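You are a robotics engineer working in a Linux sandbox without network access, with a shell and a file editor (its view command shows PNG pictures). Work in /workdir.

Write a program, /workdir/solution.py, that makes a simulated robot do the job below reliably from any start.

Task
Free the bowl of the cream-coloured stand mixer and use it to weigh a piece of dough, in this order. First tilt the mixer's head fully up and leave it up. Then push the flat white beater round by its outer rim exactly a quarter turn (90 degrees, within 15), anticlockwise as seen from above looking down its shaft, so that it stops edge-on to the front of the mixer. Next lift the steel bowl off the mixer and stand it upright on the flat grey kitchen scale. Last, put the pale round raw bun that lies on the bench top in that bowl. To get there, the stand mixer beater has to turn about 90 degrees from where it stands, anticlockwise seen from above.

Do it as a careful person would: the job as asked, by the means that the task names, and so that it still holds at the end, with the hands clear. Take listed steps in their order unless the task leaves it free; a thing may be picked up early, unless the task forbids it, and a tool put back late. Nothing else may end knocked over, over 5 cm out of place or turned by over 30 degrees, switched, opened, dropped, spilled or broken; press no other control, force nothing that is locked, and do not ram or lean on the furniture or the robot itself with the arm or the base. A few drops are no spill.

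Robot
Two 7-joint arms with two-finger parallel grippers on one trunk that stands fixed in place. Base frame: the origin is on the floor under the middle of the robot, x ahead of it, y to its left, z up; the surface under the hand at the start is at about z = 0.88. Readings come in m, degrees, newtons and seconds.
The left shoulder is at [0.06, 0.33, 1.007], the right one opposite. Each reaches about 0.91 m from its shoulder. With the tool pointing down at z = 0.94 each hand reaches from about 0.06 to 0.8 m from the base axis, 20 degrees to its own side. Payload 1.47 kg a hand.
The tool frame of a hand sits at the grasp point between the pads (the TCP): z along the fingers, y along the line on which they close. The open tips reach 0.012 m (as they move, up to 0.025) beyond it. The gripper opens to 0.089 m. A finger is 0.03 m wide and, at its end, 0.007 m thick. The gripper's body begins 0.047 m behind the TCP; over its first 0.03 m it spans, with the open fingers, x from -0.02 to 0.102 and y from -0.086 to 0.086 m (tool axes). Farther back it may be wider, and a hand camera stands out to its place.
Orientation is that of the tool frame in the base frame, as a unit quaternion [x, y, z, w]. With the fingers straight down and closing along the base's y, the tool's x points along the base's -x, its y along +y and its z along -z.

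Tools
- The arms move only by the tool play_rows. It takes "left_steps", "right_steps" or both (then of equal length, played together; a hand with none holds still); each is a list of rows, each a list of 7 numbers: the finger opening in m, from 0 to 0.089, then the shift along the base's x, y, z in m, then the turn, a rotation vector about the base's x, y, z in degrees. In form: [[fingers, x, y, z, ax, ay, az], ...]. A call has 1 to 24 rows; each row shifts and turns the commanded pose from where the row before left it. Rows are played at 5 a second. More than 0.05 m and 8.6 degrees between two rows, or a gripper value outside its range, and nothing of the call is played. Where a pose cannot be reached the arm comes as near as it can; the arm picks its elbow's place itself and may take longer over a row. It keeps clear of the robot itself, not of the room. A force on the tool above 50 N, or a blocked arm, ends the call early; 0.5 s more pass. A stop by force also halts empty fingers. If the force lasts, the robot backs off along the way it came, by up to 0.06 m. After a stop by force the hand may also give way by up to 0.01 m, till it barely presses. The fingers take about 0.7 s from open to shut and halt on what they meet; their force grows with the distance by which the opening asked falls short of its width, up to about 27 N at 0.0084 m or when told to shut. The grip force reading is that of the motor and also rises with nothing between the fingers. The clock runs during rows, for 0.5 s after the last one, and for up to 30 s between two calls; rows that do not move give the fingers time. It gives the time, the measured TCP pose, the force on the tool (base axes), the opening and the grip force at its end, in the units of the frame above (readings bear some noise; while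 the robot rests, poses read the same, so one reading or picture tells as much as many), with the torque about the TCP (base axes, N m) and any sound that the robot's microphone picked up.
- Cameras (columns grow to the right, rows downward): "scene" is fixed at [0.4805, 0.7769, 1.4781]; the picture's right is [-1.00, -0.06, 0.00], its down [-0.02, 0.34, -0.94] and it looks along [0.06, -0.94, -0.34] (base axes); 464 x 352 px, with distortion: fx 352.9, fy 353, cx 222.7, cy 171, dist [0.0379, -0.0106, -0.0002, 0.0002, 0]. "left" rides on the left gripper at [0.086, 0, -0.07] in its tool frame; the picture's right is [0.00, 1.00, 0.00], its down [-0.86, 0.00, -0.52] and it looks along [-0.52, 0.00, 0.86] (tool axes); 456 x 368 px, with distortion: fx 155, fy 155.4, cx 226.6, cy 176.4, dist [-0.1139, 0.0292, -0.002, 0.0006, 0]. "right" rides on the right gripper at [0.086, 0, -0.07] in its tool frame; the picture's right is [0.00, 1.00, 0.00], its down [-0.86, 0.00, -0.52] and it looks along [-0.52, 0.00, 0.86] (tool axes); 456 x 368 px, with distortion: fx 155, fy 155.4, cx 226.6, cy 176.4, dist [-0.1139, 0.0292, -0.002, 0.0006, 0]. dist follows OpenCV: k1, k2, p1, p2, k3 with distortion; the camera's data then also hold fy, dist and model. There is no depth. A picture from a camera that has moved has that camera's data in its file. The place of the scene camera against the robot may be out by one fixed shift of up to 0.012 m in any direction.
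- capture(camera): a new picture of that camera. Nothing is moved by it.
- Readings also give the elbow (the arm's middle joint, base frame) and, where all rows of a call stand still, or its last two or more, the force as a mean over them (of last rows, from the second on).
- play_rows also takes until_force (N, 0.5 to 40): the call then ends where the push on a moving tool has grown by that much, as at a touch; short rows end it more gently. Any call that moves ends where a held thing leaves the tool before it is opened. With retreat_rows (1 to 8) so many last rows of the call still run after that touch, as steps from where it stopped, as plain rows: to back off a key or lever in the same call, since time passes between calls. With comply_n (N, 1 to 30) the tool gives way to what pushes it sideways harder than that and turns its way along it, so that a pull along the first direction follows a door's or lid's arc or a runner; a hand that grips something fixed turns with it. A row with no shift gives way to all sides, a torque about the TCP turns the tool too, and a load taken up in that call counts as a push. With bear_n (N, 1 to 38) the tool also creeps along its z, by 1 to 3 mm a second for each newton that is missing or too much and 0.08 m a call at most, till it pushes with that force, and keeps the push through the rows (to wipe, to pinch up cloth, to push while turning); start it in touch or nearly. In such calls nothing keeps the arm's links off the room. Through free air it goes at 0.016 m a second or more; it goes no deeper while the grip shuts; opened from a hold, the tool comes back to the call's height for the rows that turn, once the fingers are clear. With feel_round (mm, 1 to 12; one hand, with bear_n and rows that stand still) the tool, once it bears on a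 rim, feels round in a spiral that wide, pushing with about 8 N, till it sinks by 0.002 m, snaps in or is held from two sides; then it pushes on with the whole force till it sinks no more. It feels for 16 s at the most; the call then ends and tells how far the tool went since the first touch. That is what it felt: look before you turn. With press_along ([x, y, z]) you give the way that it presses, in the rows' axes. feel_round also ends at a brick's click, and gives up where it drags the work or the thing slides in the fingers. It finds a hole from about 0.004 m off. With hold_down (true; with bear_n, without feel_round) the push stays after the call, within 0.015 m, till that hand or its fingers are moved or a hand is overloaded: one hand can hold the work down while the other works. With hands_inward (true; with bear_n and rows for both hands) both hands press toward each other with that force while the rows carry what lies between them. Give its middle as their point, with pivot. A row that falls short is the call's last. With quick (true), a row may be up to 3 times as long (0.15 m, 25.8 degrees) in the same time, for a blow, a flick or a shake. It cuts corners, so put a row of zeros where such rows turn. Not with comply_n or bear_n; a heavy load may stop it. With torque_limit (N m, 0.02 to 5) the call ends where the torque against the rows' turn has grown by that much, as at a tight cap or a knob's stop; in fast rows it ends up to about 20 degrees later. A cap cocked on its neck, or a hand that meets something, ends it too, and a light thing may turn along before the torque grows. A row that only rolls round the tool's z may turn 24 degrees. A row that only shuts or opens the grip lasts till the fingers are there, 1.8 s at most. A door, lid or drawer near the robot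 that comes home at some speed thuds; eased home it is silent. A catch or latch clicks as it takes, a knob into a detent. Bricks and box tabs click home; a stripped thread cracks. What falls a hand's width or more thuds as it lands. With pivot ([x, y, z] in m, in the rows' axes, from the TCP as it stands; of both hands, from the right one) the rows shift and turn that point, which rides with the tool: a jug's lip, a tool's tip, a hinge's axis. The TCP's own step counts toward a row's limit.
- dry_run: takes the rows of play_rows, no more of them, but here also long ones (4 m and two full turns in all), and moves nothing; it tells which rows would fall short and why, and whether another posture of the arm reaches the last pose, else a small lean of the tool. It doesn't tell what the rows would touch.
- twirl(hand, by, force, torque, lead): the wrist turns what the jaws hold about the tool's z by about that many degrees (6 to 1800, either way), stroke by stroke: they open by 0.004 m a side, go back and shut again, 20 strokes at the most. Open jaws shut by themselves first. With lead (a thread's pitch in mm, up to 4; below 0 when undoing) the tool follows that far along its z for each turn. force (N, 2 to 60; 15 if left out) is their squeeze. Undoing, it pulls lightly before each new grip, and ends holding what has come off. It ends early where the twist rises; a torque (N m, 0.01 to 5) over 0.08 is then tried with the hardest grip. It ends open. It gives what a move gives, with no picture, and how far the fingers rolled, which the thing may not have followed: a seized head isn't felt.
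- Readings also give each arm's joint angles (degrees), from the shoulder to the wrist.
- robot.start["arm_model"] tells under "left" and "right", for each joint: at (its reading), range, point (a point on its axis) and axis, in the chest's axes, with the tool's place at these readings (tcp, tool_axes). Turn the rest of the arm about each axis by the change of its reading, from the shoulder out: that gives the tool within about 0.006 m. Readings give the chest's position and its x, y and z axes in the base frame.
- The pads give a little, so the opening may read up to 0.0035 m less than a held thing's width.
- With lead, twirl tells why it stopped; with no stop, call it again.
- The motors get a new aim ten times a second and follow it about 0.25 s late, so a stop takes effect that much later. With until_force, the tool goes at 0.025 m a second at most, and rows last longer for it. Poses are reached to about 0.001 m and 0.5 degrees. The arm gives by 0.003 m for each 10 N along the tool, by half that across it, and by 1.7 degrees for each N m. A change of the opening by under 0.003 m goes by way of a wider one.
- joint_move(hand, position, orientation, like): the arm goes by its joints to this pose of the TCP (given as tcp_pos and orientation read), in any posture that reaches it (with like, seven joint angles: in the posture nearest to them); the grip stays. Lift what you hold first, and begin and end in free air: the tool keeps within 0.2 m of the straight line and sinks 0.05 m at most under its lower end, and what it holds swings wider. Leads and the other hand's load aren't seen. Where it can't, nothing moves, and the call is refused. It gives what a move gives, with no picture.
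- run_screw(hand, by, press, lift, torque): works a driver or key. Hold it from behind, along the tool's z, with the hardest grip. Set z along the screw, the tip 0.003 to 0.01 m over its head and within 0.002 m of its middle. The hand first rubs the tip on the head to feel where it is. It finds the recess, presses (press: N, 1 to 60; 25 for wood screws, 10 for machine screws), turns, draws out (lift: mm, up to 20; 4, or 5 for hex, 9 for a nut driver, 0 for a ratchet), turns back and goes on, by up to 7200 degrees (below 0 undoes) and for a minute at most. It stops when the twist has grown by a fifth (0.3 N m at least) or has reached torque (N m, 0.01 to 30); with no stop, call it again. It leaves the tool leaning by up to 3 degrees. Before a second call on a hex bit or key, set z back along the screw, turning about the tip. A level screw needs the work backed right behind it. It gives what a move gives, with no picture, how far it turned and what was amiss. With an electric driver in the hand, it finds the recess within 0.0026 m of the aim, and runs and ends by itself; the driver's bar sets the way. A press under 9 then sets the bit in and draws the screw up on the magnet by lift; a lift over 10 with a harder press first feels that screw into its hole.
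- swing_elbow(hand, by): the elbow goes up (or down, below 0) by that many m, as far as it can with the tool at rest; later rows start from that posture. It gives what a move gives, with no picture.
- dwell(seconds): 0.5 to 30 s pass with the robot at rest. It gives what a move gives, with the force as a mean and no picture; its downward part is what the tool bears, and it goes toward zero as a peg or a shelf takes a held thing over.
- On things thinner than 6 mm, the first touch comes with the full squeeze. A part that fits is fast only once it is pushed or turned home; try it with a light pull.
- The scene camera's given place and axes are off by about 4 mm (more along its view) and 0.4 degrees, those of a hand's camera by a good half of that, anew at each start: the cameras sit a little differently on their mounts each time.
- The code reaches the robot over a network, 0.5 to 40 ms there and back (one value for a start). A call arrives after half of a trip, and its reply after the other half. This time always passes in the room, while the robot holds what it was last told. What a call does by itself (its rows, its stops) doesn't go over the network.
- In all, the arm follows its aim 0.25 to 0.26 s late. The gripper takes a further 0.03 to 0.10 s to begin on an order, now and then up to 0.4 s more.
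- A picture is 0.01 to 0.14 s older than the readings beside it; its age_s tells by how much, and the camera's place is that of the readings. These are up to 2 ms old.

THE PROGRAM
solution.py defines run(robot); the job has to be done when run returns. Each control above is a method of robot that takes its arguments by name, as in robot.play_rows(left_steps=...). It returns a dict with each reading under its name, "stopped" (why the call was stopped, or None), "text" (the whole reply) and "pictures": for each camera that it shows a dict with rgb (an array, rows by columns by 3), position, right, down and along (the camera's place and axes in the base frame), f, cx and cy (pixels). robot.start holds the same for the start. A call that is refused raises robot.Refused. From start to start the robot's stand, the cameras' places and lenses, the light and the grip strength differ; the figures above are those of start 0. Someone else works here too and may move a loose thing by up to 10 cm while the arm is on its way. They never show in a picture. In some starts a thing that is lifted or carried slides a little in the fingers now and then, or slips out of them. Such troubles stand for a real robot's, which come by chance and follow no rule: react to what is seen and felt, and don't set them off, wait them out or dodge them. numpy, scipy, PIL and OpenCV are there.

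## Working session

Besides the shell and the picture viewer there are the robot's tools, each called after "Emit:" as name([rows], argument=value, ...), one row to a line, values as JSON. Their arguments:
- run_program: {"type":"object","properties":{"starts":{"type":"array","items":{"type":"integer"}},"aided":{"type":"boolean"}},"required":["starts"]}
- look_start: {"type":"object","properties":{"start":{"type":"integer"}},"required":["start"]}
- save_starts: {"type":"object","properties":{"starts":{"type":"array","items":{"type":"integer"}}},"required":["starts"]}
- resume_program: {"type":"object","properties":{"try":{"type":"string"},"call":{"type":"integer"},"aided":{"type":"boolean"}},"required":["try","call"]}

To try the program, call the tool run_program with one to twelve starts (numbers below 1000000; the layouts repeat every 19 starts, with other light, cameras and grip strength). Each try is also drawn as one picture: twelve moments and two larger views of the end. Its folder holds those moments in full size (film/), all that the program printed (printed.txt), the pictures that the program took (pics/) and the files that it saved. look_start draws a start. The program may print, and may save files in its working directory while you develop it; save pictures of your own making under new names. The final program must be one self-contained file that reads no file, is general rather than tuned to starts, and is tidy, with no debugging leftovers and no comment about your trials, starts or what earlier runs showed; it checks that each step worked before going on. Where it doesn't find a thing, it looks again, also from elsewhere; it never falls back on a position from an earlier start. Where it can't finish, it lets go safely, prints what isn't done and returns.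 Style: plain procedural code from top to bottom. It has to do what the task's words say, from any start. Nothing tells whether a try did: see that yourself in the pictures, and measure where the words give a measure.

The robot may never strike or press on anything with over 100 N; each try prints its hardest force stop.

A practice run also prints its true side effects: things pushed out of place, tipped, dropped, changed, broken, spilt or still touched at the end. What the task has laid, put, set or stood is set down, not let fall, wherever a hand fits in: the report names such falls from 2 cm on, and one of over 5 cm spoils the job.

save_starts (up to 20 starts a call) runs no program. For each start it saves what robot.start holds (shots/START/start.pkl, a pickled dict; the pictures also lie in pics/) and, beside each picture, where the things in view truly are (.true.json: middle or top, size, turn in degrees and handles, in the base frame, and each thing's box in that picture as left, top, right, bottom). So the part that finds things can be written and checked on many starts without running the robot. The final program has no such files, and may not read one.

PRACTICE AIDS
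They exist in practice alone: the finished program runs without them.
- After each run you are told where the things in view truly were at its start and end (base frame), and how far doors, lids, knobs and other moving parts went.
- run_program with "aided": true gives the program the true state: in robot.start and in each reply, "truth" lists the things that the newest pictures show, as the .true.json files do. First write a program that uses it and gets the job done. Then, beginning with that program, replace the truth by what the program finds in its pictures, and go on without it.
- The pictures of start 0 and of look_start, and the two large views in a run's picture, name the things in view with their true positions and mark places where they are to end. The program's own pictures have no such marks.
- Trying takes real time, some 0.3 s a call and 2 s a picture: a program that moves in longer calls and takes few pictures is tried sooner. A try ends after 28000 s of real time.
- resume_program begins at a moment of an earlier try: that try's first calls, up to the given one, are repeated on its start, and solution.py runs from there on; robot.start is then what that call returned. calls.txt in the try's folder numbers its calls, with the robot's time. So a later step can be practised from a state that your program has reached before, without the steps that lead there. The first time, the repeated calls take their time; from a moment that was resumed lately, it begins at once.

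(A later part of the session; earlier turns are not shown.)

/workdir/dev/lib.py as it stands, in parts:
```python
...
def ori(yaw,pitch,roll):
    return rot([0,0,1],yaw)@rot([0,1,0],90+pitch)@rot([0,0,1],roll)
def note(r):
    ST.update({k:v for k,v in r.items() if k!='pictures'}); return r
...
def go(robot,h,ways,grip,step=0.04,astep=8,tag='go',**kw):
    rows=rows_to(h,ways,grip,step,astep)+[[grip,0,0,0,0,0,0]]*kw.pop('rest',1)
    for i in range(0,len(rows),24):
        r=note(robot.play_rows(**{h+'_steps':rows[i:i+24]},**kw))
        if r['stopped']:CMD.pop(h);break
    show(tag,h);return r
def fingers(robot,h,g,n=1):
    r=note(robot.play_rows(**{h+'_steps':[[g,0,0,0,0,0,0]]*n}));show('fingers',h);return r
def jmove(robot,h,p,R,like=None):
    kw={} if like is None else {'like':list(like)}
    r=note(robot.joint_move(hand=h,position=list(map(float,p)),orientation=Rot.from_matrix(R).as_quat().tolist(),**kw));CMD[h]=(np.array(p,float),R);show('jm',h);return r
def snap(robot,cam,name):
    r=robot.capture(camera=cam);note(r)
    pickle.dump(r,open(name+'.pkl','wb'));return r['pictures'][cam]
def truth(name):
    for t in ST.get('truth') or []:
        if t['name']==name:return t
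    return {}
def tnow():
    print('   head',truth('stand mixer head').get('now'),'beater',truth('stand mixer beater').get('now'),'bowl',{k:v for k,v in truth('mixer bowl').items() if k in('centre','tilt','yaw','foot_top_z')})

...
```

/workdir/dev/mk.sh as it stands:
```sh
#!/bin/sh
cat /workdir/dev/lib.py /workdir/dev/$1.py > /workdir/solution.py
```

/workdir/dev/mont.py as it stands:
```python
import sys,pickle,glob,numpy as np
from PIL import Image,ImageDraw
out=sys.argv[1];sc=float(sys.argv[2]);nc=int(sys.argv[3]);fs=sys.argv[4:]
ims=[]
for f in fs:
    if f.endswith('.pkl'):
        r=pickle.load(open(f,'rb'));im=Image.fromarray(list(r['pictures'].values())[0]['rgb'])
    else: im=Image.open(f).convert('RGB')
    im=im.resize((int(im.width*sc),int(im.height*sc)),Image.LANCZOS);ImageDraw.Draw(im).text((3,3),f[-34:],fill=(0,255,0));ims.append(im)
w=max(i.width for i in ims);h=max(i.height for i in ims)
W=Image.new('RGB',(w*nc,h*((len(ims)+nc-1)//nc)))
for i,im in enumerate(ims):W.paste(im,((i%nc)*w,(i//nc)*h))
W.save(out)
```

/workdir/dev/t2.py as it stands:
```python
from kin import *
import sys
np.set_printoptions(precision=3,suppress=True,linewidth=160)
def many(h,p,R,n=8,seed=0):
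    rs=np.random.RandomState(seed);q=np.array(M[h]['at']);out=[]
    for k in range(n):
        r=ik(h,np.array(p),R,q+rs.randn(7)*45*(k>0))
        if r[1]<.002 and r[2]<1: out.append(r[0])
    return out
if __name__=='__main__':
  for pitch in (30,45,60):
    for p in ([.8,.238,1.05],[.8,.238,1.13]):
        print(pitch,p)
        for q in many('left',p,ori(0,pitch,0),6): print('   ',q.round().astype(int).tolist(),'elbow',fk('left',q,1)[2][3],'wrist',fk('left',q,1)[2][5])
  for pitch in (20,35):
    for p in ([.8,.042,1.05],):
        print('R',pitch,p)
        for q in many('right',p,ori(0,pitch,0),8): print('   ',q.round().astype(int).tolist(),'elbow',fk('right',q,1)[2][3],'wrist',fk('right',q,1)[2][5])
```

Emit:
resume_program(try="runs/005_start1", call=48, aided=true)

```text
start 1: the program ran to its end; ended at 67 s after 13 calls; force stops 0; side effects: mixer bowl is still touched; picture: runs/006_start1/film.png
truly, at the start (base frame, m): stand mixer head middle [0.881, 0.14, 1.166], turned to -0.0 degrees (shut 0.0, open 50.0); stand mixer beater middle [0.8, 0.14, 1.011], turned to 0.0 degrees (shut 0.0, open 180.0); mixer bowl middle [0.8, 0.122, 0.996], turned -90.0 degrees; kitchen scale pan top [0.508, 0.01, 0.898], turned -90.0 degrees; raw bun middle [0.5, -0.2, 0.904]; kitchen scale tare button middle [0.404, -0.045, 0.899], slid to -0.0 (shut 0.0, open 0.002)
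truly, at the end (base frame, m): stand mixer head middle [0.966, 0.14, 1.241], turned to 49.8 degrees (shut 0.0, open 50.0); stand mixer beater middle [0.796, 0.14, 1.203], turned to 98.9 degrees (shut 0.0, open 180.0); mixer bowl middle [0.803, 0.13, 1.006], turned -89.0 degrees; kitchen scale pan top [0.508, 0.01, 0.898], turned -90.0 degrees; raw bun middle [0.5, -0.2, 0.904]; microwave power dial middle [0.745, 0.392, 1.074], turned to 180.0 degrees (shut 0.0, open 180.0); microwave timer dial middle [0.745, 0.392, 0.977], turned to 0.0 degrees (shut 0.0, open 300.0); stand mixer middle [0.87, 0.14, 0.992], turned -90.0 degrees; microwave door middle [0.773, 0.621, 1.021], turned to 0.0 degrees (shut 0.0, open 100.0); stand mixer cord middle [1.104, 0.008, 0.936]; tea towel middle [0.561, 0.51, 0.881], its own corners [[0.377, 0.649, 0.881], [0.375, 0.386, 0.881], [0.737, 0.377, 0.881], [0.74, 0.64, 0.881]], 100% lying open; kitchen scale middle [0.49, 0.01, 0.889], turned -90.0 degrees; kitchen scale tare button middle [0.404, -0.045, 0.899], slid to -0.0 (shut 0.0, open 0.002); flour tub lid middle [1.0, -0.15, 1.001], turned -82.0 degrees
truly, parts that move: stand mixer head turns from 0 (shut) to 50 (open) degrees: -0 at the start, -0 to 49.8 on the way, 49.8 at the end; stand mixer beater turns from 0 (shut) to 180 (open) degrees: 0 at the start, 0 to 98.9 on the way, 98.9 at the end; kitchen scale tare button slides from 0 (shut) to 2 (open) mm: -0 at the start, -0 to -0 on the way, -0 at the end; stand mixer speed dial turns from 0 (shut) to 120 (open) degrees: 0 at the start, 0 to 0 on the way, 0 at the end; microwave power dial turns from 0 (shut) to 180 (open) degrees: 180 at the start, 180 to 180 on the way, 180 at the end; microwave timer dial turns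 from 0 (shut) to 300 (open) degrees: 0 at the start, 0 to 0 on the way, 0 at the end; microwave door turns from 0 (shut) to 100 (open) degrees: 0 at the start, 0 to 0 on the way, 0 at the end
jm t 53.5 p [0.5495 0.24   1.2202] z [ 0.709 -0.001 -0.705] F [0.0, -0.2, 0.5] T [0.01, 0.0, -0.02] open 0.0887 0.0 q [94, -50, -46, 114, -69, 74, -127] stop None []
go t 55.6 p [0.7811 0.2381 1.1107] z [ 0.707 -0.001 -0.707] F [-0.2, 0.3, -0.1] T [0.03, 0.02, 0.01] open 0.0297 0.0 q [136, -51, -94, 82, -82, 57, -134] stop None []
go t 57.4 p [0.7992 0.2388 1.0572] z [ 0.706 -0.006 -0.708] F [-1.4, 2.1, 7.3] T [-0.17, 0.34, -0.04] open 0.0297 0.1 q [138, -55, -99, 83, -86, 53, -131] stop None []
fingers t 58.6 p [0.7987 0.2368 1.0566] z [ 0.703 -0.009 -0.711] F [-1.6, 0.0, 6.6] T [-0.23, 0.39, -0.05] open 0.0072 22.9 q [138, -55, -99, 82, -86, 53, -132] stop None []
fingers t 59.9 p [0.7987 0.2368 1.0566] z [ 0.703 -0.009 -0.711] F [-1.1, 0.5, 6.4] T [-0.25, 0.37, -0.1] open 0.0072 22.9 q [138, -55, -99, 82, -86, 53, -132] stop None []
   head 49.7 beater 98.9 bowl {'centre': [0.803, 0.122, 0.996], 'yaw': -89.0, 'tilt': 0, 'foot_top_z': [0.92, 1.071]}
go t 61.5 p [0.7992 0.2385 1.0568] z [ 0.701 -0.004 -0.713] F [-0.5, -0.3, 1.8] T [-0.17, 0.27, -0.04] open 0.0072 23.5 q [138, -55, -99, 82, -86, 54, -132] stop None []
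   head 49.7 beater 98.9 bowl {'centre': [0.804, 0.124, 0.996], 'yaw': -89.0, 'tilt': 0, 'foot_top_z': [0.92, 1.071]}
go t 63.2 p [0.8002 0.2385 1.0596] z [ 0.705  0.008 -0.709] F [0.0, 0.0, -4.6] T [0.41, 0.04, -0.04] open 0.0072 23.2 q [139, -55, -99, 82, -86, 54, -132] stop None []
   head 49.7 beater 98.9 bowl {'centre': [0.804, 0.126, 0.996], 'yaw': -89.0, 'tilt': 1, 'foot_top_z': [0.918, 1.074]}
go t 65.2 p [0.7997 0.2384 1.0704] z [ 0.705  0.004 -0.709] F [0.2, -0.2, -5.0] T [0.49, 0.0, -0.02] open 0.0094 22.3 q [139, -54, -98, 81, -85, 54, -133] stop None []
   head 49.8 beater 98.9 bowl {'centre': [0.803, 0.13, 0.997], 'yaw': -89.0, 'tilt': 6, 'foot_top_z': [0.91, 1.085]}
go t 67.1 p [0.7998 0.2382 1.0805] z [ 0.704 -0.004 -0.71 ] F [-0.3, -0.3, -6.4] T [0.55, 0.02, -0.02] open 0.0095 22.9 q [139, -54, -98, 80, -84, 55, -134] stop None []
   head 49.8 beater 98.9 bowl {'centre': [0.803, 0.13, 1.006], 'yaw': -89.0, 'tilt': 6, 'foot_top_z': [0.917, 1.095]}
   head 49.8 beater 98.9 bowl {'centre': [0.803, 0.13, 1.006], 'yaw': -89.0, 'tilt': 6, 'foot_top_z': [0.917, 1.095]}
```

```bash
cd /workdir; d=$(ls -d runs/* | tail -1); echo $d; head -c 1500 $d/printed.txt; python3 dev/mont.py m.png 1.5 2 $d/d*.pkl
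```

```text
runs/006_start1
jm t 53.5 p [0.5495 0.24   1.2202] z [ 0.709 -0.001 -0.705] F [0.0, -0.2, 0.5] T [0.01, 0.0, -0.02] open 0.0887 0.0 q [94, -50, -46, 114, -69, 74, -127] stop None []
go t 55.6 p [0.7811 0.2381 1.1107] z [ 0.707 -0.001 -0.707] F [-0.2, 0.3, -0.1] T [0.03, 0.02, 0.01] open 0.0297 0.0 q [136, -51, -94, 82, -82, 57, -134] stop None []
go t 57.4 p [0.7992 0.2388 1.0572] z [ 0.706 -0.006 -0.708] F [-1.4, 2.1, 7.3] T [-0.17, 0.34, -0.04] open 0.0297 0.1 q [138, -55, -99, 83, -86, 53, -131] stop None []
fingers t 58.6 p [0.7987 0.2368 1.0566] z [ 0.703 -0.009 -0.711] F [-1.6, 0.0, 6.6] T [-0.23, 0.39, -0.05] open 0.0072 22.9 q [138, -55, -99, 82, -86, 53, -132] stop None []
fingers t 59.9 p [0.7987 0.2368 1.0566] z [ 0.703 -0.009 -0.711] F [-1.1, 0.5, 6.4] T [-0.25, 0.37, -0.1] open 0.0072 22.9 q [138, -55, -99, 82, -86, 53, -132] stop None []
   head 49.7 beater 98.9 bowl {'centre': [0.803, 0.122, 0.996], 'yaw': -89.0, 'tilt': 0, 'foot_top_z': [0.92, 1.071]}
go t 61.5 p [0.7992 0.2385 1.0568] z [ 0.701 -0.004 -0.713] F [-0.5, -0.3, 1.8] T [-0.17, 0.27, -0.04] open 0.0072 23.5 q [138, -55, -99, 82, -86, 54, -132] stop None []
   head 49.7 beater 98.9 bowl {'centre': [0.804, 0.124, 0.996], 'yaw': -89.0, 'tilt': 0, 'foot_top_z': [0.92, 1.071]}
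go t 63.2 p [0.8002 0.2385 1.0596] z [ 0.705  0.008 -0.709] F [0.0, 0.0, -4.6] T [0.41, 0.04, -0.04] open 0.0072 23.2 q [139, -55, -99, 82, -86, 54, -132] stop None []
   head 49.7 beater 98.9 bowl {'centre': [0.804, 0.126, 0.996], 'yaw': -89.0, 
```

View /workdir/m.png

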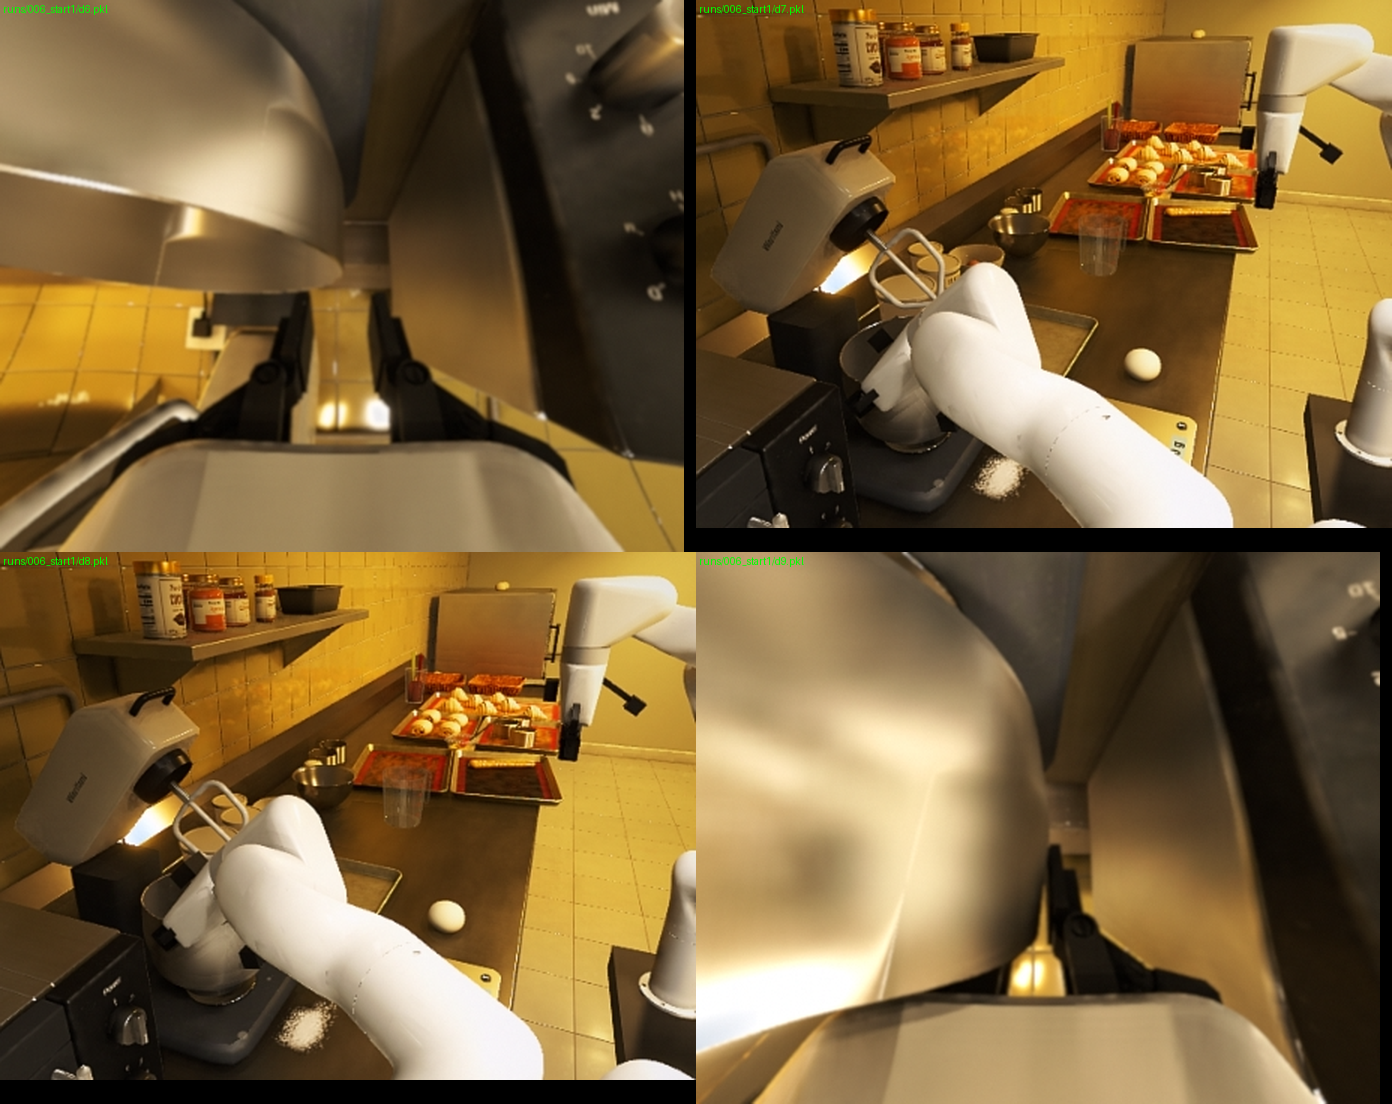

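```bash
cd /workdir; cat > dev/e6.py <<'E'
def run(robot):
    note(robot.start)
    jmove(robot,'left',[.55,.24,1.22],ori(0,45,0),[120,-55,-75,110,-85,70,-125])
    R=ori(0,65,0);g=np.array([.8,.14+.096,1.071-.025])
    go(robot,'left',[(g+[-.12,0,.1],R),(g+[-.015,0,.06],R)],.03)
    go(robot,'left',[(g,R)],.03,step=.015);snap(robot,'scene','d7')
    fingers(robot,'left',0);fingers(robot,'left',0,4);tnow()
    for dz in (.005,.01,.02,.03):
        go(robot,'left',[(g+[0,0,dz],R)],0,step=.005,rest=4);tnow()
    snap(robot,'scene','d8');tnow();snap(robot,'left','d9')
    go(robot,'right',[([.6,-.12,1.05],ori(40,30,0))],.089);snap(robot,'right','e0')
    go(robot,'right',[([.45,-.25,1.15],ori(0,90,0))],.089);snap(robot,'right','e1')
    go(robot,'left',[(g+[-.15,0,.03],R)],0,step=.015,rest=3);tnow()
    t=np.array([.508,.01+.096,.898+.151-.025])
    go(robot,'left',[(t+[0,0,.03],R)],0,step=.015,rest=3);tnow()
    snap(robot,'left','e2');snap(robot,'right','e3');snap(robot,'scene','e4')
    for dz in (.02,.015,.01,.005,.0,-.003):
        go(robot,'left',[(t+[0,0,dz],R)],0,step=.005,rest=4);tnow()
    fingers(robot,'left',.03,3);tnow()
    go(robot,'left',[(t+[-.02,0,.08],R),([.35,.33,1.23],R)],.03,step=.02);tnow()
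    snap(robot,'right','e5');snap(robot,'scene','e6');tnow()
E
dev/mk.sh e6
```

```text
(no output)
```

Emit:
resume_program(try="runs/005_start1", call=48, aided=true)

```text
start 1: the program ran to its end; ended at 97 s after 31 calls; force stops 0; side effects: none; picture: runs/007_start1/film.png
truly, at the start (base frame, m): stand mixer head middle [0.881, 0.14, 1.166], turned to -0.0 degrees (shut 0.0, open 50.0); stand mixer beater middle [0.8, 0.14, 1.011], turned to 0.0 degrees (shut 0.0, open 180.0); mixer bowl middle [0.8, 0.122, 0.996], turned -90.0 degrees; kitchen scale pan top [0.508, 0.01, 0.898], turned -90.0 degrees; raw bun middle [0.5, -0.2, 0.904]; kitchen scale tare button middle [0.404, -0.045, 0.899], slid to -0.0 (shut 0.0, open 0.002)
truly, at the end (base frame, m): stand mixer head middle [0.966, 0.14, 1.241], turned to 49.7 degrees (shut 0.0, open 50.0); stand mixer beater middle [0.796, 0.14, 1.203], turned to 98.9 degrees (shut 0.0, open 180.0); mixer bowl middle [0.511, -0.008, 0.973], turned -88.0 degrees; raw bun middle [0.5, -0.2, 0.904]; kitchen scale tare button middle [0.404, -0.045, 0.899], slid to -0.0 (shut 0.0, open 0.002); kitchen scale middle [0.49, 0.01, 0.889], turned -90.0 degrees; small baking tray middle [0.745, -0.18, 0.893], turned -92.0 degrees; microwave power dial middle [0.745, 0.392, 1.074], turned to 180.0 degrees (shut 0.0, open 180.0); tea towel middle [0.561, 0.51, 0.881], its own corners [[0.377, 0.649, 0.881], [0.375, 0.386, 0.881], [0.737, 0.377, 0.881], [0.74, 0.64, 0.881]], 100% lying open
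truly, parts that move: stand mixer head turns from 0 (shut) to 50 (open) degrees: -0 at the start, -0 to 49.7 on the way, 49.7 at the end; stand mixer beater turns from 0 (shut) to 180 (open) degrees: 0 at the start, 0 to 98.9 on the way, 98.9 at the end; kitchen scale tare button slides from 0 (shut) to 2 (open) mm: -0 at the start, -0 to -0 on the way, -0 at the end; microwave power dial turns from 0 (shut) to 180 (open) degrees: 180 at the start, 180 to 180 on the way, 180 at the end; stand mixer speed dial turns from 0 (shut) to 120 (open) degrees: 0 at the start, 0 to 0 on the way, 0 at the end; microwave timer dial turns from 0 (shut) to 300 (open) degrees: 0 at the start, 0 to 0 on the way, 0 at the end; microwave door turns from 0 (shut) to 100 (open) degrees: 0 at the start, 0 to 0 on the way, 0 at the end
06, -0.002, 0.988], 'yaw': -92.0, 'tilt': 7, 'foot_top_z': [0.9, 1.077]}
go t 81.1 p [0.5085 0.1071 1.0445] z [ 0.42   0.002 -0.908] F [0.2, 0.4, -6.0] T [0.55, 0.0, 0.03] open 0.0092 23.0 q [114, -38, -65, 120, -58, 69, -113] stop None []
   head 49.7 beater 98.9 bowl {'centre': [0.506, -0.002, 0.98], 'yaw': -92.0, 'tilt': 7, 'foot_top_z': [0.891, 1.069]}
go t 82.8 p [0.5082 0.1066 1.039 ] z [ 0.42   0.002 -0.908] F [0.0, -0.3, -4.5] T [0.49, -0.02, 0.0] open 0.0092 22.4 q [114, -38, -66, 121, -58, 68, -112] stop None []
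   head 49.7 beater 98.9 bowl {'centre': [0.506, -0.003, 0.975], 'yaw': -92.0, 'tilt': 6, 'foot_top_z': [0.886, 1.064]}
go t 84.4 p [0.5079 0.1068 1.0348] z [ 0.42   0.    -0.908] F [-0.4, 1.2, -3.9] T [0.44, 0.02, 0.0] open 0.0086 23.3 q [114, -38, -66, 121, -58, 68, -112] stop None []
   head 49.7 beater 98.9 bowl {'centre': [0.507, -0.004, 0.974], 'yaw': -91.0, 'tilt': 5, 'foot_top_z': [0.89, 1.059]}
go t 86.1 p [0.5083 0.1057 1.0301] z [ 0.42  -0.002 -0.908] F [-0.2, 1.2, -4.3] T [0.44, 0.04, -0.05] open 0.0074 22.8 q [114, -38, -67, 122, -59, 67, -112] stop None []
   head 49.7 beater 98.9 bowl {'centre': [0.51, -0.007, 0.974], 'yaw': -90.0, 'tilt': 2, 'foot_top_z': [0.894, 1.054]}
go t 87.7 p [0.5081 0.1055 1.0247] z [ 0.422  0.    -0.907] F [0.5, 0.5, -5.6] T [0.47, -0.02, 0.01] open 0.0068 22.9 q [114, -38, -67, 122, -59, 67, -111] stop None []
   head 49.7 beater 98.9 bowl {'centre': [0.512, -0.008, 0.973], 'yaw': -88.0, 'tilt': 0, 'foot_top_z': [0.898, 1.048]}
go t 89.2 p [0.5081 0.1059 1.0242] z [ 0.422 -0.005 -0.907] F [0.6, 1.6, 1.1] T [0.29, 0.03, 0.0] open 0.0068 23.7 q [114, -38, -67, 122, -59, 66, -111] stop None []
   head 49.7 beater 98.9 bowl {'centre': [0.512, -0.008, 0.973], 'yaw': -88.0, 'tilt': 0, 'foot_top_z': [0.898, 1.049]}
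fingers t 91.8 p [0.507  0.1059 1.0246] z [ 0.422 -0.002 -0.907] F [0.2, -0.2, -0.5] T [0.0, 0.02, 0.02] open 0.0294 0.2 q [114, -38, -67, 122, -59, 66, -111] stop None []
   head 49.7 beater 98.9 bowl {'centre': [0.511, -0.008, 0.973], 'yaw': -88.0, 'tilt': 0, 'foot_top_z': [0.898, 1.048]}
go t 96.6 p [0.3506 0.3295 1.2303] z [ 0.422  0.002 -0.907] F [0.4, -0.1, 0.0] T [-0.02, -0.01, 0.02] open 0.0294 0.0 q [85, -65, -22, 115, -48, 112, -131] stop None []
   head 49.7 beater 98.9 bowl {'centre': [0.511, -0.008, 0.973], 'yaw': -88.0, 'tilt': 0, 'foot_top_z': [0.898, 1.048]}
   head 49.7 beater 98.9 bowl {'centre': [0.511, -0.008, 0.973], 'yaw': -88.0, 'tilt': 0, 'foot_top_z': [0.898, 1.048]}
```

```bash
cd /workdir; d=$(ls -d runs/* | tail -1); echo $d; head -c 3500 $d/printed.txt; python3 dev/mont.py m.png 1.05 4 $d/[de]*.pkl
```

```text
runs/007_start1
jm t 53.0 p [0.5498 0.2404 1.2197] z [ 0.709 -0.003 -0.705] F [0.0, -0.4, 0.5] T [0.02, -0.01, -0.01] open 0.0887 0.0 q [94, -49, -46, 114, -69, 74, -127] stop None []
go t 55.1 p [0.7863 0.2357 1.1053] z [ 0.42  -0.002 -0.908] F [0.0, 0.2, -0.2] T [0.04, 0.03, 0.02] open 0.0297 0.0 q [161, -55, -103, 46, -67, 84, -153] stop None []
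go t 56.9 p [0.7991 0.2364 1.0462] z [ 0.422 -0.002 -0.907] F [-0.1, 0.1, -0.2] T [0.01, -0.01, 0.02] open 0.0297 0.1 q [157, -58, -104, 55, -69, 76, -150] stop None []
fingers t 58.0 p [0.7994 0.2361 1.0463] z [ 0.422 -0.002 -0.907] F [-0.7, 0.5, 0.0] T [0.02, 0.03, -0.14] open 0.007 22.7 q [157, -58, -104, 54, -69, 77, -150] stop None []
fingers t 59.4 p [0.7994 0.2361 1.0463] z [ 0.422 -0.002 -0.907] F [-1.2, 0.0, 0.7] T [0.02, 0.03, -0.15] open 0.007 22.8 q [157, -58, -104, 54, -69, 77, -150] stop None []
   head 49.7 beater 98.9 bowl {'centre': [0.803, 0.122, 0.996], 'yaw': -89.0, 'tilt': 0, 'foot_top_z': [0.92, 1.071]}
go t 60.9 p [0.7998 0.2366 1.0495] z [ 0.422  0.015 -0.906] F [0.5, 0.2, -6.0] T [0.57, -0.01, 0.03] open 0.007 22.9 q [158, -58, -104, 53, -69, 78, -150] stop None []
   head 49.7 beater 98.9 bowl {'centre': [0.804, 0.124, 0.996], 'yaw': -89.0, 'tilt': 1, 'foot_top_z': [0.918, 1.074]}
go t 62.7 p [0.8    0.2363 1.0559] z [ 0.422  0.006 -0.907] F [0.5, 0.0, -5.7] T [0.56, 0.0, -0.02] open 0.0085 22.8 q [158, -58, -104, 52, -69, 78, -151] stop None []
   head 49.7 beater 98.9 bowl {'centre': [0.8, 0.125, 0.997], 'yaw': -90.0, 'tilt': 4, 'foot_top_z': [0.913, 1.08]}
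go t 64.6 p [0.7995 0.2366 1.0649] z [ 0.422  0.004 -0.907] F [0.6, -0.1, -6.1] T [0.56, 0.01, -0.01] open 0.0085 22.6 q [159, -58, -104, 50, -69, 79, -151] stop None []
   head 49.7 beater 98.9 bowl {'centre': [0.799, 0.126, 1.004], 'yaw': -91.0, 'tilt': 5, 'foot_top_z': [0.919, 1.089]}
go t 66.5 p [0.8003 0.2364 1.0751] z [ 0.422  0.004 -0.907] F [0.9, -0.7, -5.7] T [0.58, 0.02, 0.02] open 0.0086 23.0 q [161, -58, -104, 47, -69, 81, -153] stop None []
   head 49.7 beater 98.9 bowl {'centre': [0.799, 0.126, 1.014], 'yaw': -91.0, 'tilt': 5, 'foot_top_z': [0.927, 1.1]}
   head 49.7 beater 98.9 bowl {'centre': [0.799, 0.126, 1.014], 'yaw': -91.0, 'tilt': 5, 'foot_top_z': [0.927, 1.1]}
go t 69.4 p [ 0.6001 -0.1192  1.0529] z [ 0.664  0.556 -0.501] F [-0.2, -0.6, 0.0] T [0.0, 0.0, -0.02] open 0.0889 0.1 q [106, -30, -91, 130, -65, -5, -154] stop None []
go t 71.9 p [ 0.4499 -0.2501  1.151 ] z [ 0.002  0.    -1.   ] F [0.4, -0.2, 0.3] T [0.05, 0.06, -0.01] open 0.0889 0.0 q [85, -28, -53, 100, -22, 98, -148] stop None []
go t 75.3 p [0.6499 0.2369 1.0756] z [ 0.422  0.004 -0.907] F [0.5, -0.4, -5.8] T [0.56, -0.04, -0.02] open 0.0092 22.9 q [120, -45, -82, 98, -61, 72, -135] stop None []
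   head 49.7 beater 98.9 bowl {'centre': [0.648, 0.127, 1.013], 'yaw': -91.0, 'tilt': 6, 'foot_top_z': [0.925, 1.1]}
go t 79.0 p [0.5083 0.1072 1.0522] z [ 0.422  0.004 -0.907] F [0.4, 0.0, -4.9] T [0.56, 0.0, 0.02] open 0.0092 23.1 q [114, -38, -65, 119, -57, 70, -113] stop None []
   head 49.7 beater 98.9 bowl {'centre': [0.506, -0.002, 0.988], 'yaw': -92.0, 'tilt': 7, 'foot_top_z': [0.9, 1.077]}
go t 81.1 p [0.5085 0.1071 1.0445] z [ 0.42   0.002 -0.908] F [0.2, 0.4, -6.0] T [0.55, 0.0, 0.03] open 0.0092 23.0 q [114, -38, -65, 120, -58, 69, -113] stop None []
   head 49.7 beater 98.9 bowl {'centre': [0.506, -0.002, 0.98], 'yaw': -92.0, 'tilt': 7, 'foot_top_z': [0.891, 1.069]}
go t 82.8 p [0.5082 0.1066 1.039 ] z [ 0.42   0.002 -0.908] F [0.0, -0.
```

View /workdir/m.png

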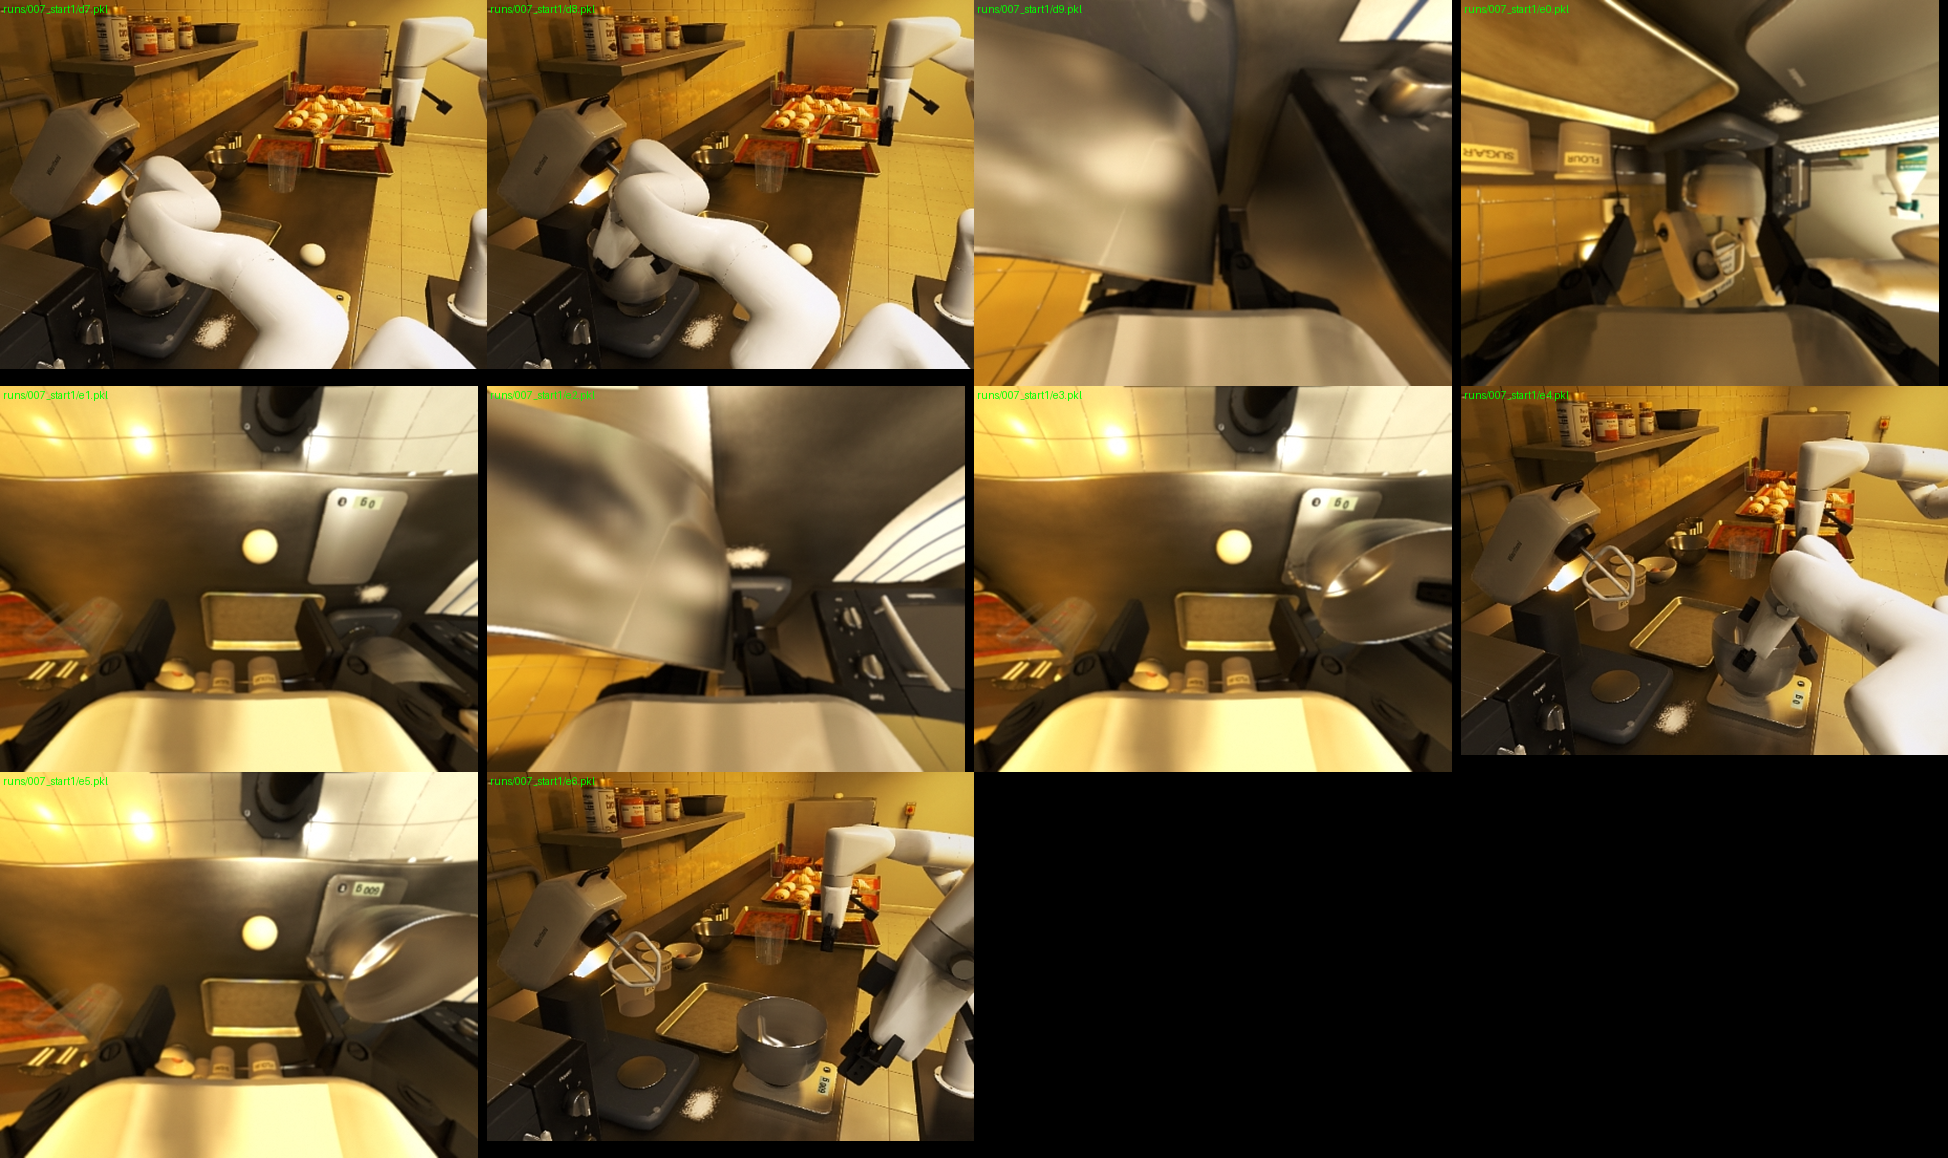

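```bash
cd /workdir; tail -2 runs/007_start1/calls.txt; (cd dev; python3 - <<'E'
from t2 import *
for yaw in (0,35):
  for p in ([.5,-.2,1.1],[.5,-.2,.905],[.51,.01,1.11],[.46,.06,1.11],[.56,.12,1.11],[.51,.01,.94]):
    print(yaw,p,[q.round().astype(int).tolist() for q in many('right',p,ori(yaw,75,180),3)])
E
)
cat > dev/e7.py <<'E'
def run(robot):
    note(robot.start)
    R=ori(30,75,180)
    jmove(robot,'right',[.45,-.2,1.15],R,[60,-25,-35,100,-20,95,30])
    snap(robot,'right','f0');print(truth('raw bun'))
    go(robot,'right',[([.46,-.02,1.2],R)],.089);snap(robot,'right','f1')
    b=np.array([.5,-.2,.904])
    go(robot,'right',[([.47,-.2,1.15],R),(b-.08*R[:,2],R)],.089);snap(robot,'right','f2')
    go(robot,'right',[(b+[0,0,.002],R)],.089,step=.015);snap(robot,'right','f3')
    for g in (.075,.07,.066,.062,.058):
        fingers(robot,'right',g,3);print(truth('raw bun'))
    go(robot,'right',[(b+[0,0,.03],R)],.058,step=.015,rest=4);snap(robot,'right','f4');print(truth('raw bun'))
    go(robot,'right',[([.5,-.2,1.1],R),([.511,.01,1.1],R)],.058,step=.025,rest=3);snap(robot,'right','f5');snap(robot,'scene','f6');print(truth('raw bun'))
    for z in (1.02,.99,.975,.965,.955,.95,.945,.94,.935):
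        r=go(robot,'right',[([.511,.01,z],R)],.058,step=.01,rest=3,until_force=3);tnow();print(truth('raw bun').get('centre'))
        if r['stopped']:break
    snap(robot,'right','f7');snap(robot,'scene','f8')
    fingers(robot,'right',.077,3);print(truth('raw bun'));tnow()
    go(robot,'right',[([.511,.01,1.15],R)],.077,step=.015,rest=3);snap(robot,'right','f9');print(truth('raw bun'))
    go(robot,'right',[([.44,-.03,1.2],R)],.077,step=.02,rest=3);snap(robot,'right','fa');print(truth('raw bun'))
E
dev/mk.sh e7
```

```text
78 96.6 s capture
79 96.6 s capture
0 [0.5, -0.2, 1.1] [[37, -16, -16, 115, -11, 66, 24]]
0 [0.5, -0.2, 0.905] [[42, -6, -24, 139, -13, 33, 28], [49, 21, -38, 104, -168, -46, -173]]
0 [0.51, 0.01, 1.11] [[73, 9, -35, 88, -4, 73, 39]]
0 [0.46, 0.06, 1.11] [[62, 8, -14, 88, -9, 75, 49]]
0 [0.56, 0.12, 1.11] [[55, 41, -22, 40, 4, 89, 40]]
0 [0.51, 0.01, 0.94] [[74, 14, -36, 111, -2, 46, 40], [64, 50, -52, 60, -148, -70, -158]]
35 [0.5, -0.2, 1.1] [[40, -17, -22, 115, -2, 66, -17]]
35 [0.5, -0.2, 0.905] [[44, -7, -29, 139, 3, 33, -23]]
35 [0.51, 0.01, 1.11] [[66, 6, -31, 92, 3, 68, 0]]
35 [0.46, 0.06, 1.11] [[70, 4, -26, 93, -1, 68, 9]]
35 [0.56, 0.12, 1.11] [[60, 35, -32, 54, 18, 81, 0]]
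35 [0.51, 0.01, 0.94] [[71, 11, -35, 115, 9, 41, -4]]
```

Emit:
resume_program(try="runs/007_start1", call=79, aided=true)

```text
start 1: the program ran to its end; ended at 146 s after 34 calls; force stops 0; side effects: none; picture: runs/008_start1/film.png
truly, at the start (base frame, m): stand mixer head middle [0.881, 0.14, 1.166], turned to -0.0 degrees (shut 0.0, open 50.0); stand mixer beater middle [0.8, 0.14, 1.011], turned to 0.0 degrees (shut 0.0, open 180.0); mixer bowl middle [0.8, 0.122, 0.996], turned -90.0 degrees; kitchen scale pan top [0.508, 0.01, 0.898], turned -90.0 degrees; raw bun middle [0.5, -0.2, 0.904]; kitchen scale tare button middle [0.404, -0.045, 0.899], slid to -0.0 (shut 0.0, open 0.002)
truly, at the end (base frame, m): stand mixer head middle [0.966, 0.14, 1.241], turned to 49.7 degrees (shut 0.0, open 50.0); stand mixer beater middle [0.796, 0.14, 1.203], turned to 98.9 degrees (shut 0.0, open 180.0); mixer bowl middle [0.511, -0.008, 0.973], turned -88.0 degrees; raw bun middle [0.511, 0.009, 0.928]; mixer bowl top [0.511, 0.01, 0.904], turned -88.0 degrees; kitchen scale tare button middle [0.404, -0.045, 0.899], slid to -0.0 (shut 0.0, open 0.002); kitchen scale middle [0.49, 0.01, 0.889], turned -90.0 degrees; microwave power dial middle [0.745, 0.392, 1.074], turned to 180.0 degrees (shut 0.0, open 180.0); tea towel middle [0.561, 0.51, 0.881], its own corners [[0.377, 0.649, 0.881], [0.375, 0.386, 0.881], [0.737, 0.377, 0.881], [0.74, 0.64, 0.881]], 100% lying open
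truly, parts that move: stand mixer head turns from 0 (shut) to 50 (open) degrees: -0 at the start, -0 to 49.7 on the way, 49.7 at the end; stand mixer beater turns from 0 (shut) to 180 (open) degrees: 0 at the start, 0 to 98.9 on the way, 98.9 at the end; kitchen scale tare button slides from 0 (shut) to 2 (open) mm: -0 at the start, -0 to -0 on the way, -0 at the end; microwave power dial turns from 0 (shut) to 180 (open) degrees: 180 at the start, 180 to 180 on the way, 180 at the end; stand mixer speed dial turns from 0 (shut) to 120 (open) degrees: 0 at the start, 0 to 0 on the way, 0 at the end; microwave timer dial turns from 0 (shut) to 300 (open) degrees: 0 at the start, 0 to 0 on the way, 0 at the end; microwave door turns from 0 (shut) to 100 (open) degrees: 0 at the start, 0 to 0 on the way, 0 at the end
 49.7 beater 98.9 bowl {'centre': [0.511, -0.008, 0.973], 'yaw': -88.0, 'tilt': 0, 'foot_top_z': [0.898, 1.048]}
[0.511, 0.01, 0.95]
go t 134.3 p [0.5106 0.0092 0.9502] z [ 0.222  0.129 -0.966] F [0.3, -0.4, -1.8] T [-0.02, 0.03, -0.03] open 0.0583 0.7 q [86, 14, -52, 113, 13, 44, -2] stop None []
   head 49.7 beater 98.9 bowl {'centre': [0.511, -0.008, 0.973], 'yaw': -88.0, 'tilt': 0, 'foot_top_z': [0.898, 1.048]}
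[0.511, 0.009, 0.945]
go t 135.6 p [0.5106 0.0091 0.9454] z [ 0.222  0.129 -0.966] F [-0.5, -0.2, -1.1] T [-0.03, 0.0, -0.01] open 0.0583 0.9 q [86, 14, -51, 114, 14, 43, -2] stop None []
   head 49.7 beater 98.9 bowl {'centre': [0.511, -0.008, 0.973], 'yaw': -88.0, 'tilt': 0, 'foot_top_z': [0.898, 1.048]}
[0.511, 0.009, 0.94]
go t 136.9 p [0.5105 0.0091 0.94  ] z [ 0.222  0.129 -0.966] F [0.3, -0.3, -0.9] T [0.02, -0.02, 0.0] open 0.0583 0.8 q [85, 15, -51, 114, 14, 42, -3] stop None []
   head 49.7 beater 98.9 bowl {'centre': [0.511, -0.008, 0.973], 'yaw': -88.0, 'tilt': 0, 'foot_top_z': [0.898, 1.048]}
[0.511, 0.009, 0.935]
go t 138.3 p [0.5103 0.0096 0.9355] z [ 0.222  0.129 -0.966] F [0.1, 0.2, -1.4] T [-0.02, 0.0, 0.02] open 0.0583 1.5 q [85, 15, -50, 114, 15, 42, -3] stop None []
   head 49.7 beater 98.9 bowl {'centre': [0.511, -0.008, 0.973], 'yaw': -88.0, 'tilt': 0, 'foot_top_z': [0.898, 1.048]}
[0.511, 0.009, 0.93]
fingers t 139.7 p [0.5103 0.0096 0.9355] z [ 0.222  0.129 -0.966] F [0.6, 0.5, 0.1] T [-0.01, -0.01, 0.0] open 0.0773 0.1 q [85, 15, -50, 114, 15, 42, -3] stop None []
{'name': 'raw bun', 'centre': [0.511, 0.009, 0.928], 'corners': [[0.547, 0.008, 0.922], [0.513, 0.044, 0.922], [0.475, 0.009, 0.922], [0.503, -0.025, 0.929]], 'top_z': 0.954}
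   head 49.7 beater 98.9 bowl {'centre': [0.511, -0.008, 0.973], 'yaw': -88.0, 'tilt': 0, 'foot_top_z': [0.898, 1.048]}
go t 143.8 p [0.5097 0.0096 1.1508] z [ 0.222  0.129 -0.966] F [-0.3, -0.3, -0.6] T [-0.02, 0.03, 0.02] open 0.0773 0.0 q [86, 10, -54, 84, 8, 76, 2] stop None []
{'name': 'raw bun', 'centre': [0.511, 0.009, 0.928], 'corners': [[0.547, 0.008, 0.922], [0.513, 0.045, 0.922], [0.475, 0.009, 0.922], [0.51, -0.027, 0.922]], 'top_z': 0.954}
go t 146.0 p [ 0.44   -0.0298  1.1996] z [ 0.222  0.129 -0.966] F [-0.7, -0.3, 0.5] T [0.01, 0.01, 0.02] open 0.0773 0.0 q [92, -11, -46, 90, -12, 83, 16] stop None []
{'name': 'raw bun', 'centre': [0.511, 0.009, 0.928], 'corners': [[0.547, 0.008, 0.922], [0.513, 0.045, 0.922], [0.475, 0.009, 0.922], [0.51, -0.027, 0.922]], 'top_z': 0.954}
```

```bash
cd /workdir; d=$(ls -d runs/* | tail -1); echo $d; cut -c1-230 $d/printed.txt | head -36; python3 dev/mont.py m.png 1.05 4 $d/f*.pkl
```

```text
runs/008_start1
jm t 100.4 p [ 0.4497 -0.2006  1.1504] z [ 0.223  0.126 -0.967] F [-0.9, -0.1, -0.3] T [0.0, 0.01, -0.04] open 0.0889 0.0 q [74, -34, -39, 113, -23, 79, 8] stop None []
{'name': 'raw bun', 'centre': [0.5, -0.2, 0.904], 'corners': [[0.536, -0.2, 0.898], [0.5, -0.164, 0.898], [0.465, -0.2, 0.897], [0.5, -0.236, 0.898]], 'top_z': 0.929}
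go t 103.0 p [ 0.4594 -0.019   1.1984] z [ 0.222  0.129 -0.966] F [-0.2, 0.2, -0.3] T [0.02, -0.03, 0.0] open 0.0889 0.1 q [82, -4, -41, 86, -5, 82, 11] stop None []
go t 106.5 p [ 0.4845 -0.2107  0.9815] z [ 0.222  0.129 -0.966] F [-0.6, 0.7, -0.4] T [0.02, -0.03, 0.0] open 0.0889 0.0 q [74, -29, -54, 134, -27, 51, 5] stop None []
go t 108.5 p [ 0.5011 -0.2004  0.906 ] z [ 0.22   0.127 -0.967] F [0.5, -0.3, -0.3] T [0.02, 0.0, -0.04] open 0.0889 0.1 q [85, -17, -70, 138, -21, 34, 0] stop None []
fingers t 109.8 p [ 0.5011 -0.2007  0.9059] z [ 0.222  0.129 -0.966] F [-0.6, -0.6, 0.4] T [-0.01, 0.0, -0.02] open 0.0748 0.1 q [85, -17, -70, 138, -21, 34, 0] stop None []
{'name': 'raw bun', 'centre': [0.5, -0.2, 0.904], 'corners': [[0.536, -0.2, 0.898], [0.5, -0.164, 0.898], [0.465, -0.2, 0.897], [0.5, -0.236, 0.898]], 'top_z': 0.929}
fingers t 111.2 p [ 0.5011 -0.2007  0.906 ] z [ 0.222  0.129 -0.966] F [0.0, 0.1, 1.0] T [-0.01, 0.02, 0.01] open 0.07 0.1 q [85, -17, -70, 138, -21, 34, 0] stop None []
{'name': 'raw bun', 'centre': [0.501, -0.2, 0.904], 'corners': [[0.536, -0.201, 0.897], [0.501, -0.165, 0.898], [0.465, -0.2, 0.898], [0.5, -0.236, 0.897]], 'top_z': 0.929}
fingers t 112.5 p [ 0.5011 -0.2006  0.9061] z [ 0.222  0.129 -0.966] F [-0.5, -0.2, 0.0] T [0.02, -0.01, 0.01] open 0.0663 0.6 q [85, -17, -70, 138, -21, 34, 0] stop None []
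{'name': 'raw bun', 'centre': [0.501, -0.201, 0.903], 'corners': [[0.533, -0.215, 0.898], [0.516, -0.168, 0.899], [0.468, -0.186, 0.898], [0.486, -0.233, 0.898]], 'top_z': 0.929}
fingers t 113.9 p [ 0.501  -0.2006  0.9063] z [ 0.222  0.129 -0.966] F [0.0, 0.6, 1.1] T [0.0, 0.02, 0.02] open 0.0617 0.9 q [85, -17, -70, 138, -21, 35, 0] stop None []
{'name': 'raw bun', 'centre': [0.501, -0.201, 0.903], 'corners': [[0.537, -0.201, 0.897], [0.517, -0.168, 0.899], [0.469, -0.187, 0.898], [0.486, -0.233, 0.898]], 'top_z': 0.93}
fingers t 115.2 p [ 0.501  -0.2005  0.9064] z [ 0.222  0.129 -0.966] F [-0.5, 0.0, -0.4] T [-0.03, 0.0, 0.03] open 0.0587 1.4 q [85, -17, -70, 138, -21, 35, 0] stop None []
{'name': 'raw bun', 'centre': [0.501, -0.201, 0.904], 'corners': [[0.537, -0.2, 0.897], [0.517, -0.168, 0.899], [0.465, -0.201, 0.898], [0.486, -0.233, 0.899]], 'top_z': 0.93}
go t 116.9 p [ 0.4996 -0.2004  0.9346] z [ 0.222  0.129 -0.966] F [-0.2, -0.1, -0.8] T [0.01, 0.02, 0.0] open 0.0583 1.4 q [81, -20, -64, 136, -23, 40, 2] stop None []
{'name': 'raw bun', 'centre': [0.5, -0.2, 0.93], 'corners': [[0.536, -0.2, 0.924], [0.516, -0.168, 0.925], [0.464, -0.201, 0.924], [0.484, -0.233, 0.925]], 'top_z': 0.957}
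go t 121.3 p [0.5113 0.0094 1.1003] z [ 0.222  0.129 -0.966] F [0.1, -0.9, 0.3] T [-0.02, 0.0, 0.0] open 0.0583 1.3 q [84, 8, -51, 94, 5, 67, 4] stop None []
{'name': 'raw bun', 'centre': [0.512, 0.009, 1.095], 'corners': [[0.548, 0.009, 1.089], [0.528, 0.042, 1.09], [0.476, 0.009, 1.089], [0.496, -0.023, 1.09]], 'top_z': 1.122}
go t 125.8 p [0.5121 0.0094 1.0212] z [ 0.222  0.129 -0.966] F [0.3, 0.4, -0.2] T [0.02, 0.02, 0.02] open 0.0583 1.2 q [87, 9, -53, 106, 7, 54, 2] stop None []
   head 49.7 beater 98.9 bowl {'centre': [0.511, -0.008, 0.973], 'yaw': -88.0, 'tilt': 0, 'foot_top_z': [0.898, 1.048]}
[0.512, 0.009, 1.016]
go t 128.1 p [0.5115 0.0096 0.991 ] z [ 0.222  0.129 -0.966] F [-0.1, -0.7, -0.5] T [0.04, 0.02, 0.01] open 0.0583 1.3 q [86, 11, -52, 109, 9, 50, 1] stop None []
   head 49.7 beater 98.9 bowl {'centre': [0.511, -0.008, 0.973], 'yaw': -88.0, 'tilt': 0, 'foot_top_z': [0.898, 1.048]}
[0.512, 0.01, 0.986]
go t 129.8 p [0.5105 0.0093 0.9751] z [ 0.222  0.129 -0.966] F [0.6, -0.2, 0.0] T [-0.01, 0.04, 0.0] open 0.0583 0.8 q [86, 12, -51, 111, 10, 47, 0] stop None []
   head 49.7 beater 98.9 bowl {'centre': [0.511, -0.008, 0.973], 'yaw': -88.0, 'tilt': 0, 'foot_top_z': [0.898, 1.048]}
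[0.511, 0.009, 0.97]
go t 131.4 p [0.5103 0.0096 0.9658] z [ 0.22   0.127 -0.967] F [-0.2, 0.0, 0.0] T [0.02, 0.01, 0.0] open 0.0583 0.9 q [85, 12, -50, 112, 11, 46, 0] stop None []
   head 49.7 beater 98.9 bowl {'centre': [0.511, -0.008, 0.973], 'yaw': -88.0, 'tilt': 0, 'foot_top_z': [0.898, 1.048]}
[0.511, 0.01, 0.961]
go t 132.9 p [0.5105 0.0094 0.9555] z [ 0.222  0.129 -0.966] F [0.3, 0.1, -1.1] T [0.0, 0.01, 0.02] open 0.0583 1.1 q [84, 13, -50, 113, 12, 44, -1] stop None []
   head 49.7 beater 98.9 bowl {'centre': [0.511, -0.008, 0.973], 'yaw': -88.0, 'tilt': 0, 'foot_top_z': [0.898, 1.048]}
[0.511, 0.01, 0.95]
go t 134.3 p [0.5106 0.0092 0.9502] z [ 0.222  0.129 -0.966] F [0.3, -0.4, -1.8] T [-0.02, 0.03, -0.03] open 0.0583 0.7 q [86, 14, -52, 113, 13, 44, -2] stop None []
   head 49.7 beater 98.9 bowl {'centre': [0.511, -0.008, 0.973], 'yaw': -88.0, 'tilt': 0, 'foot_top_z': [0.898, 1.048]}
```

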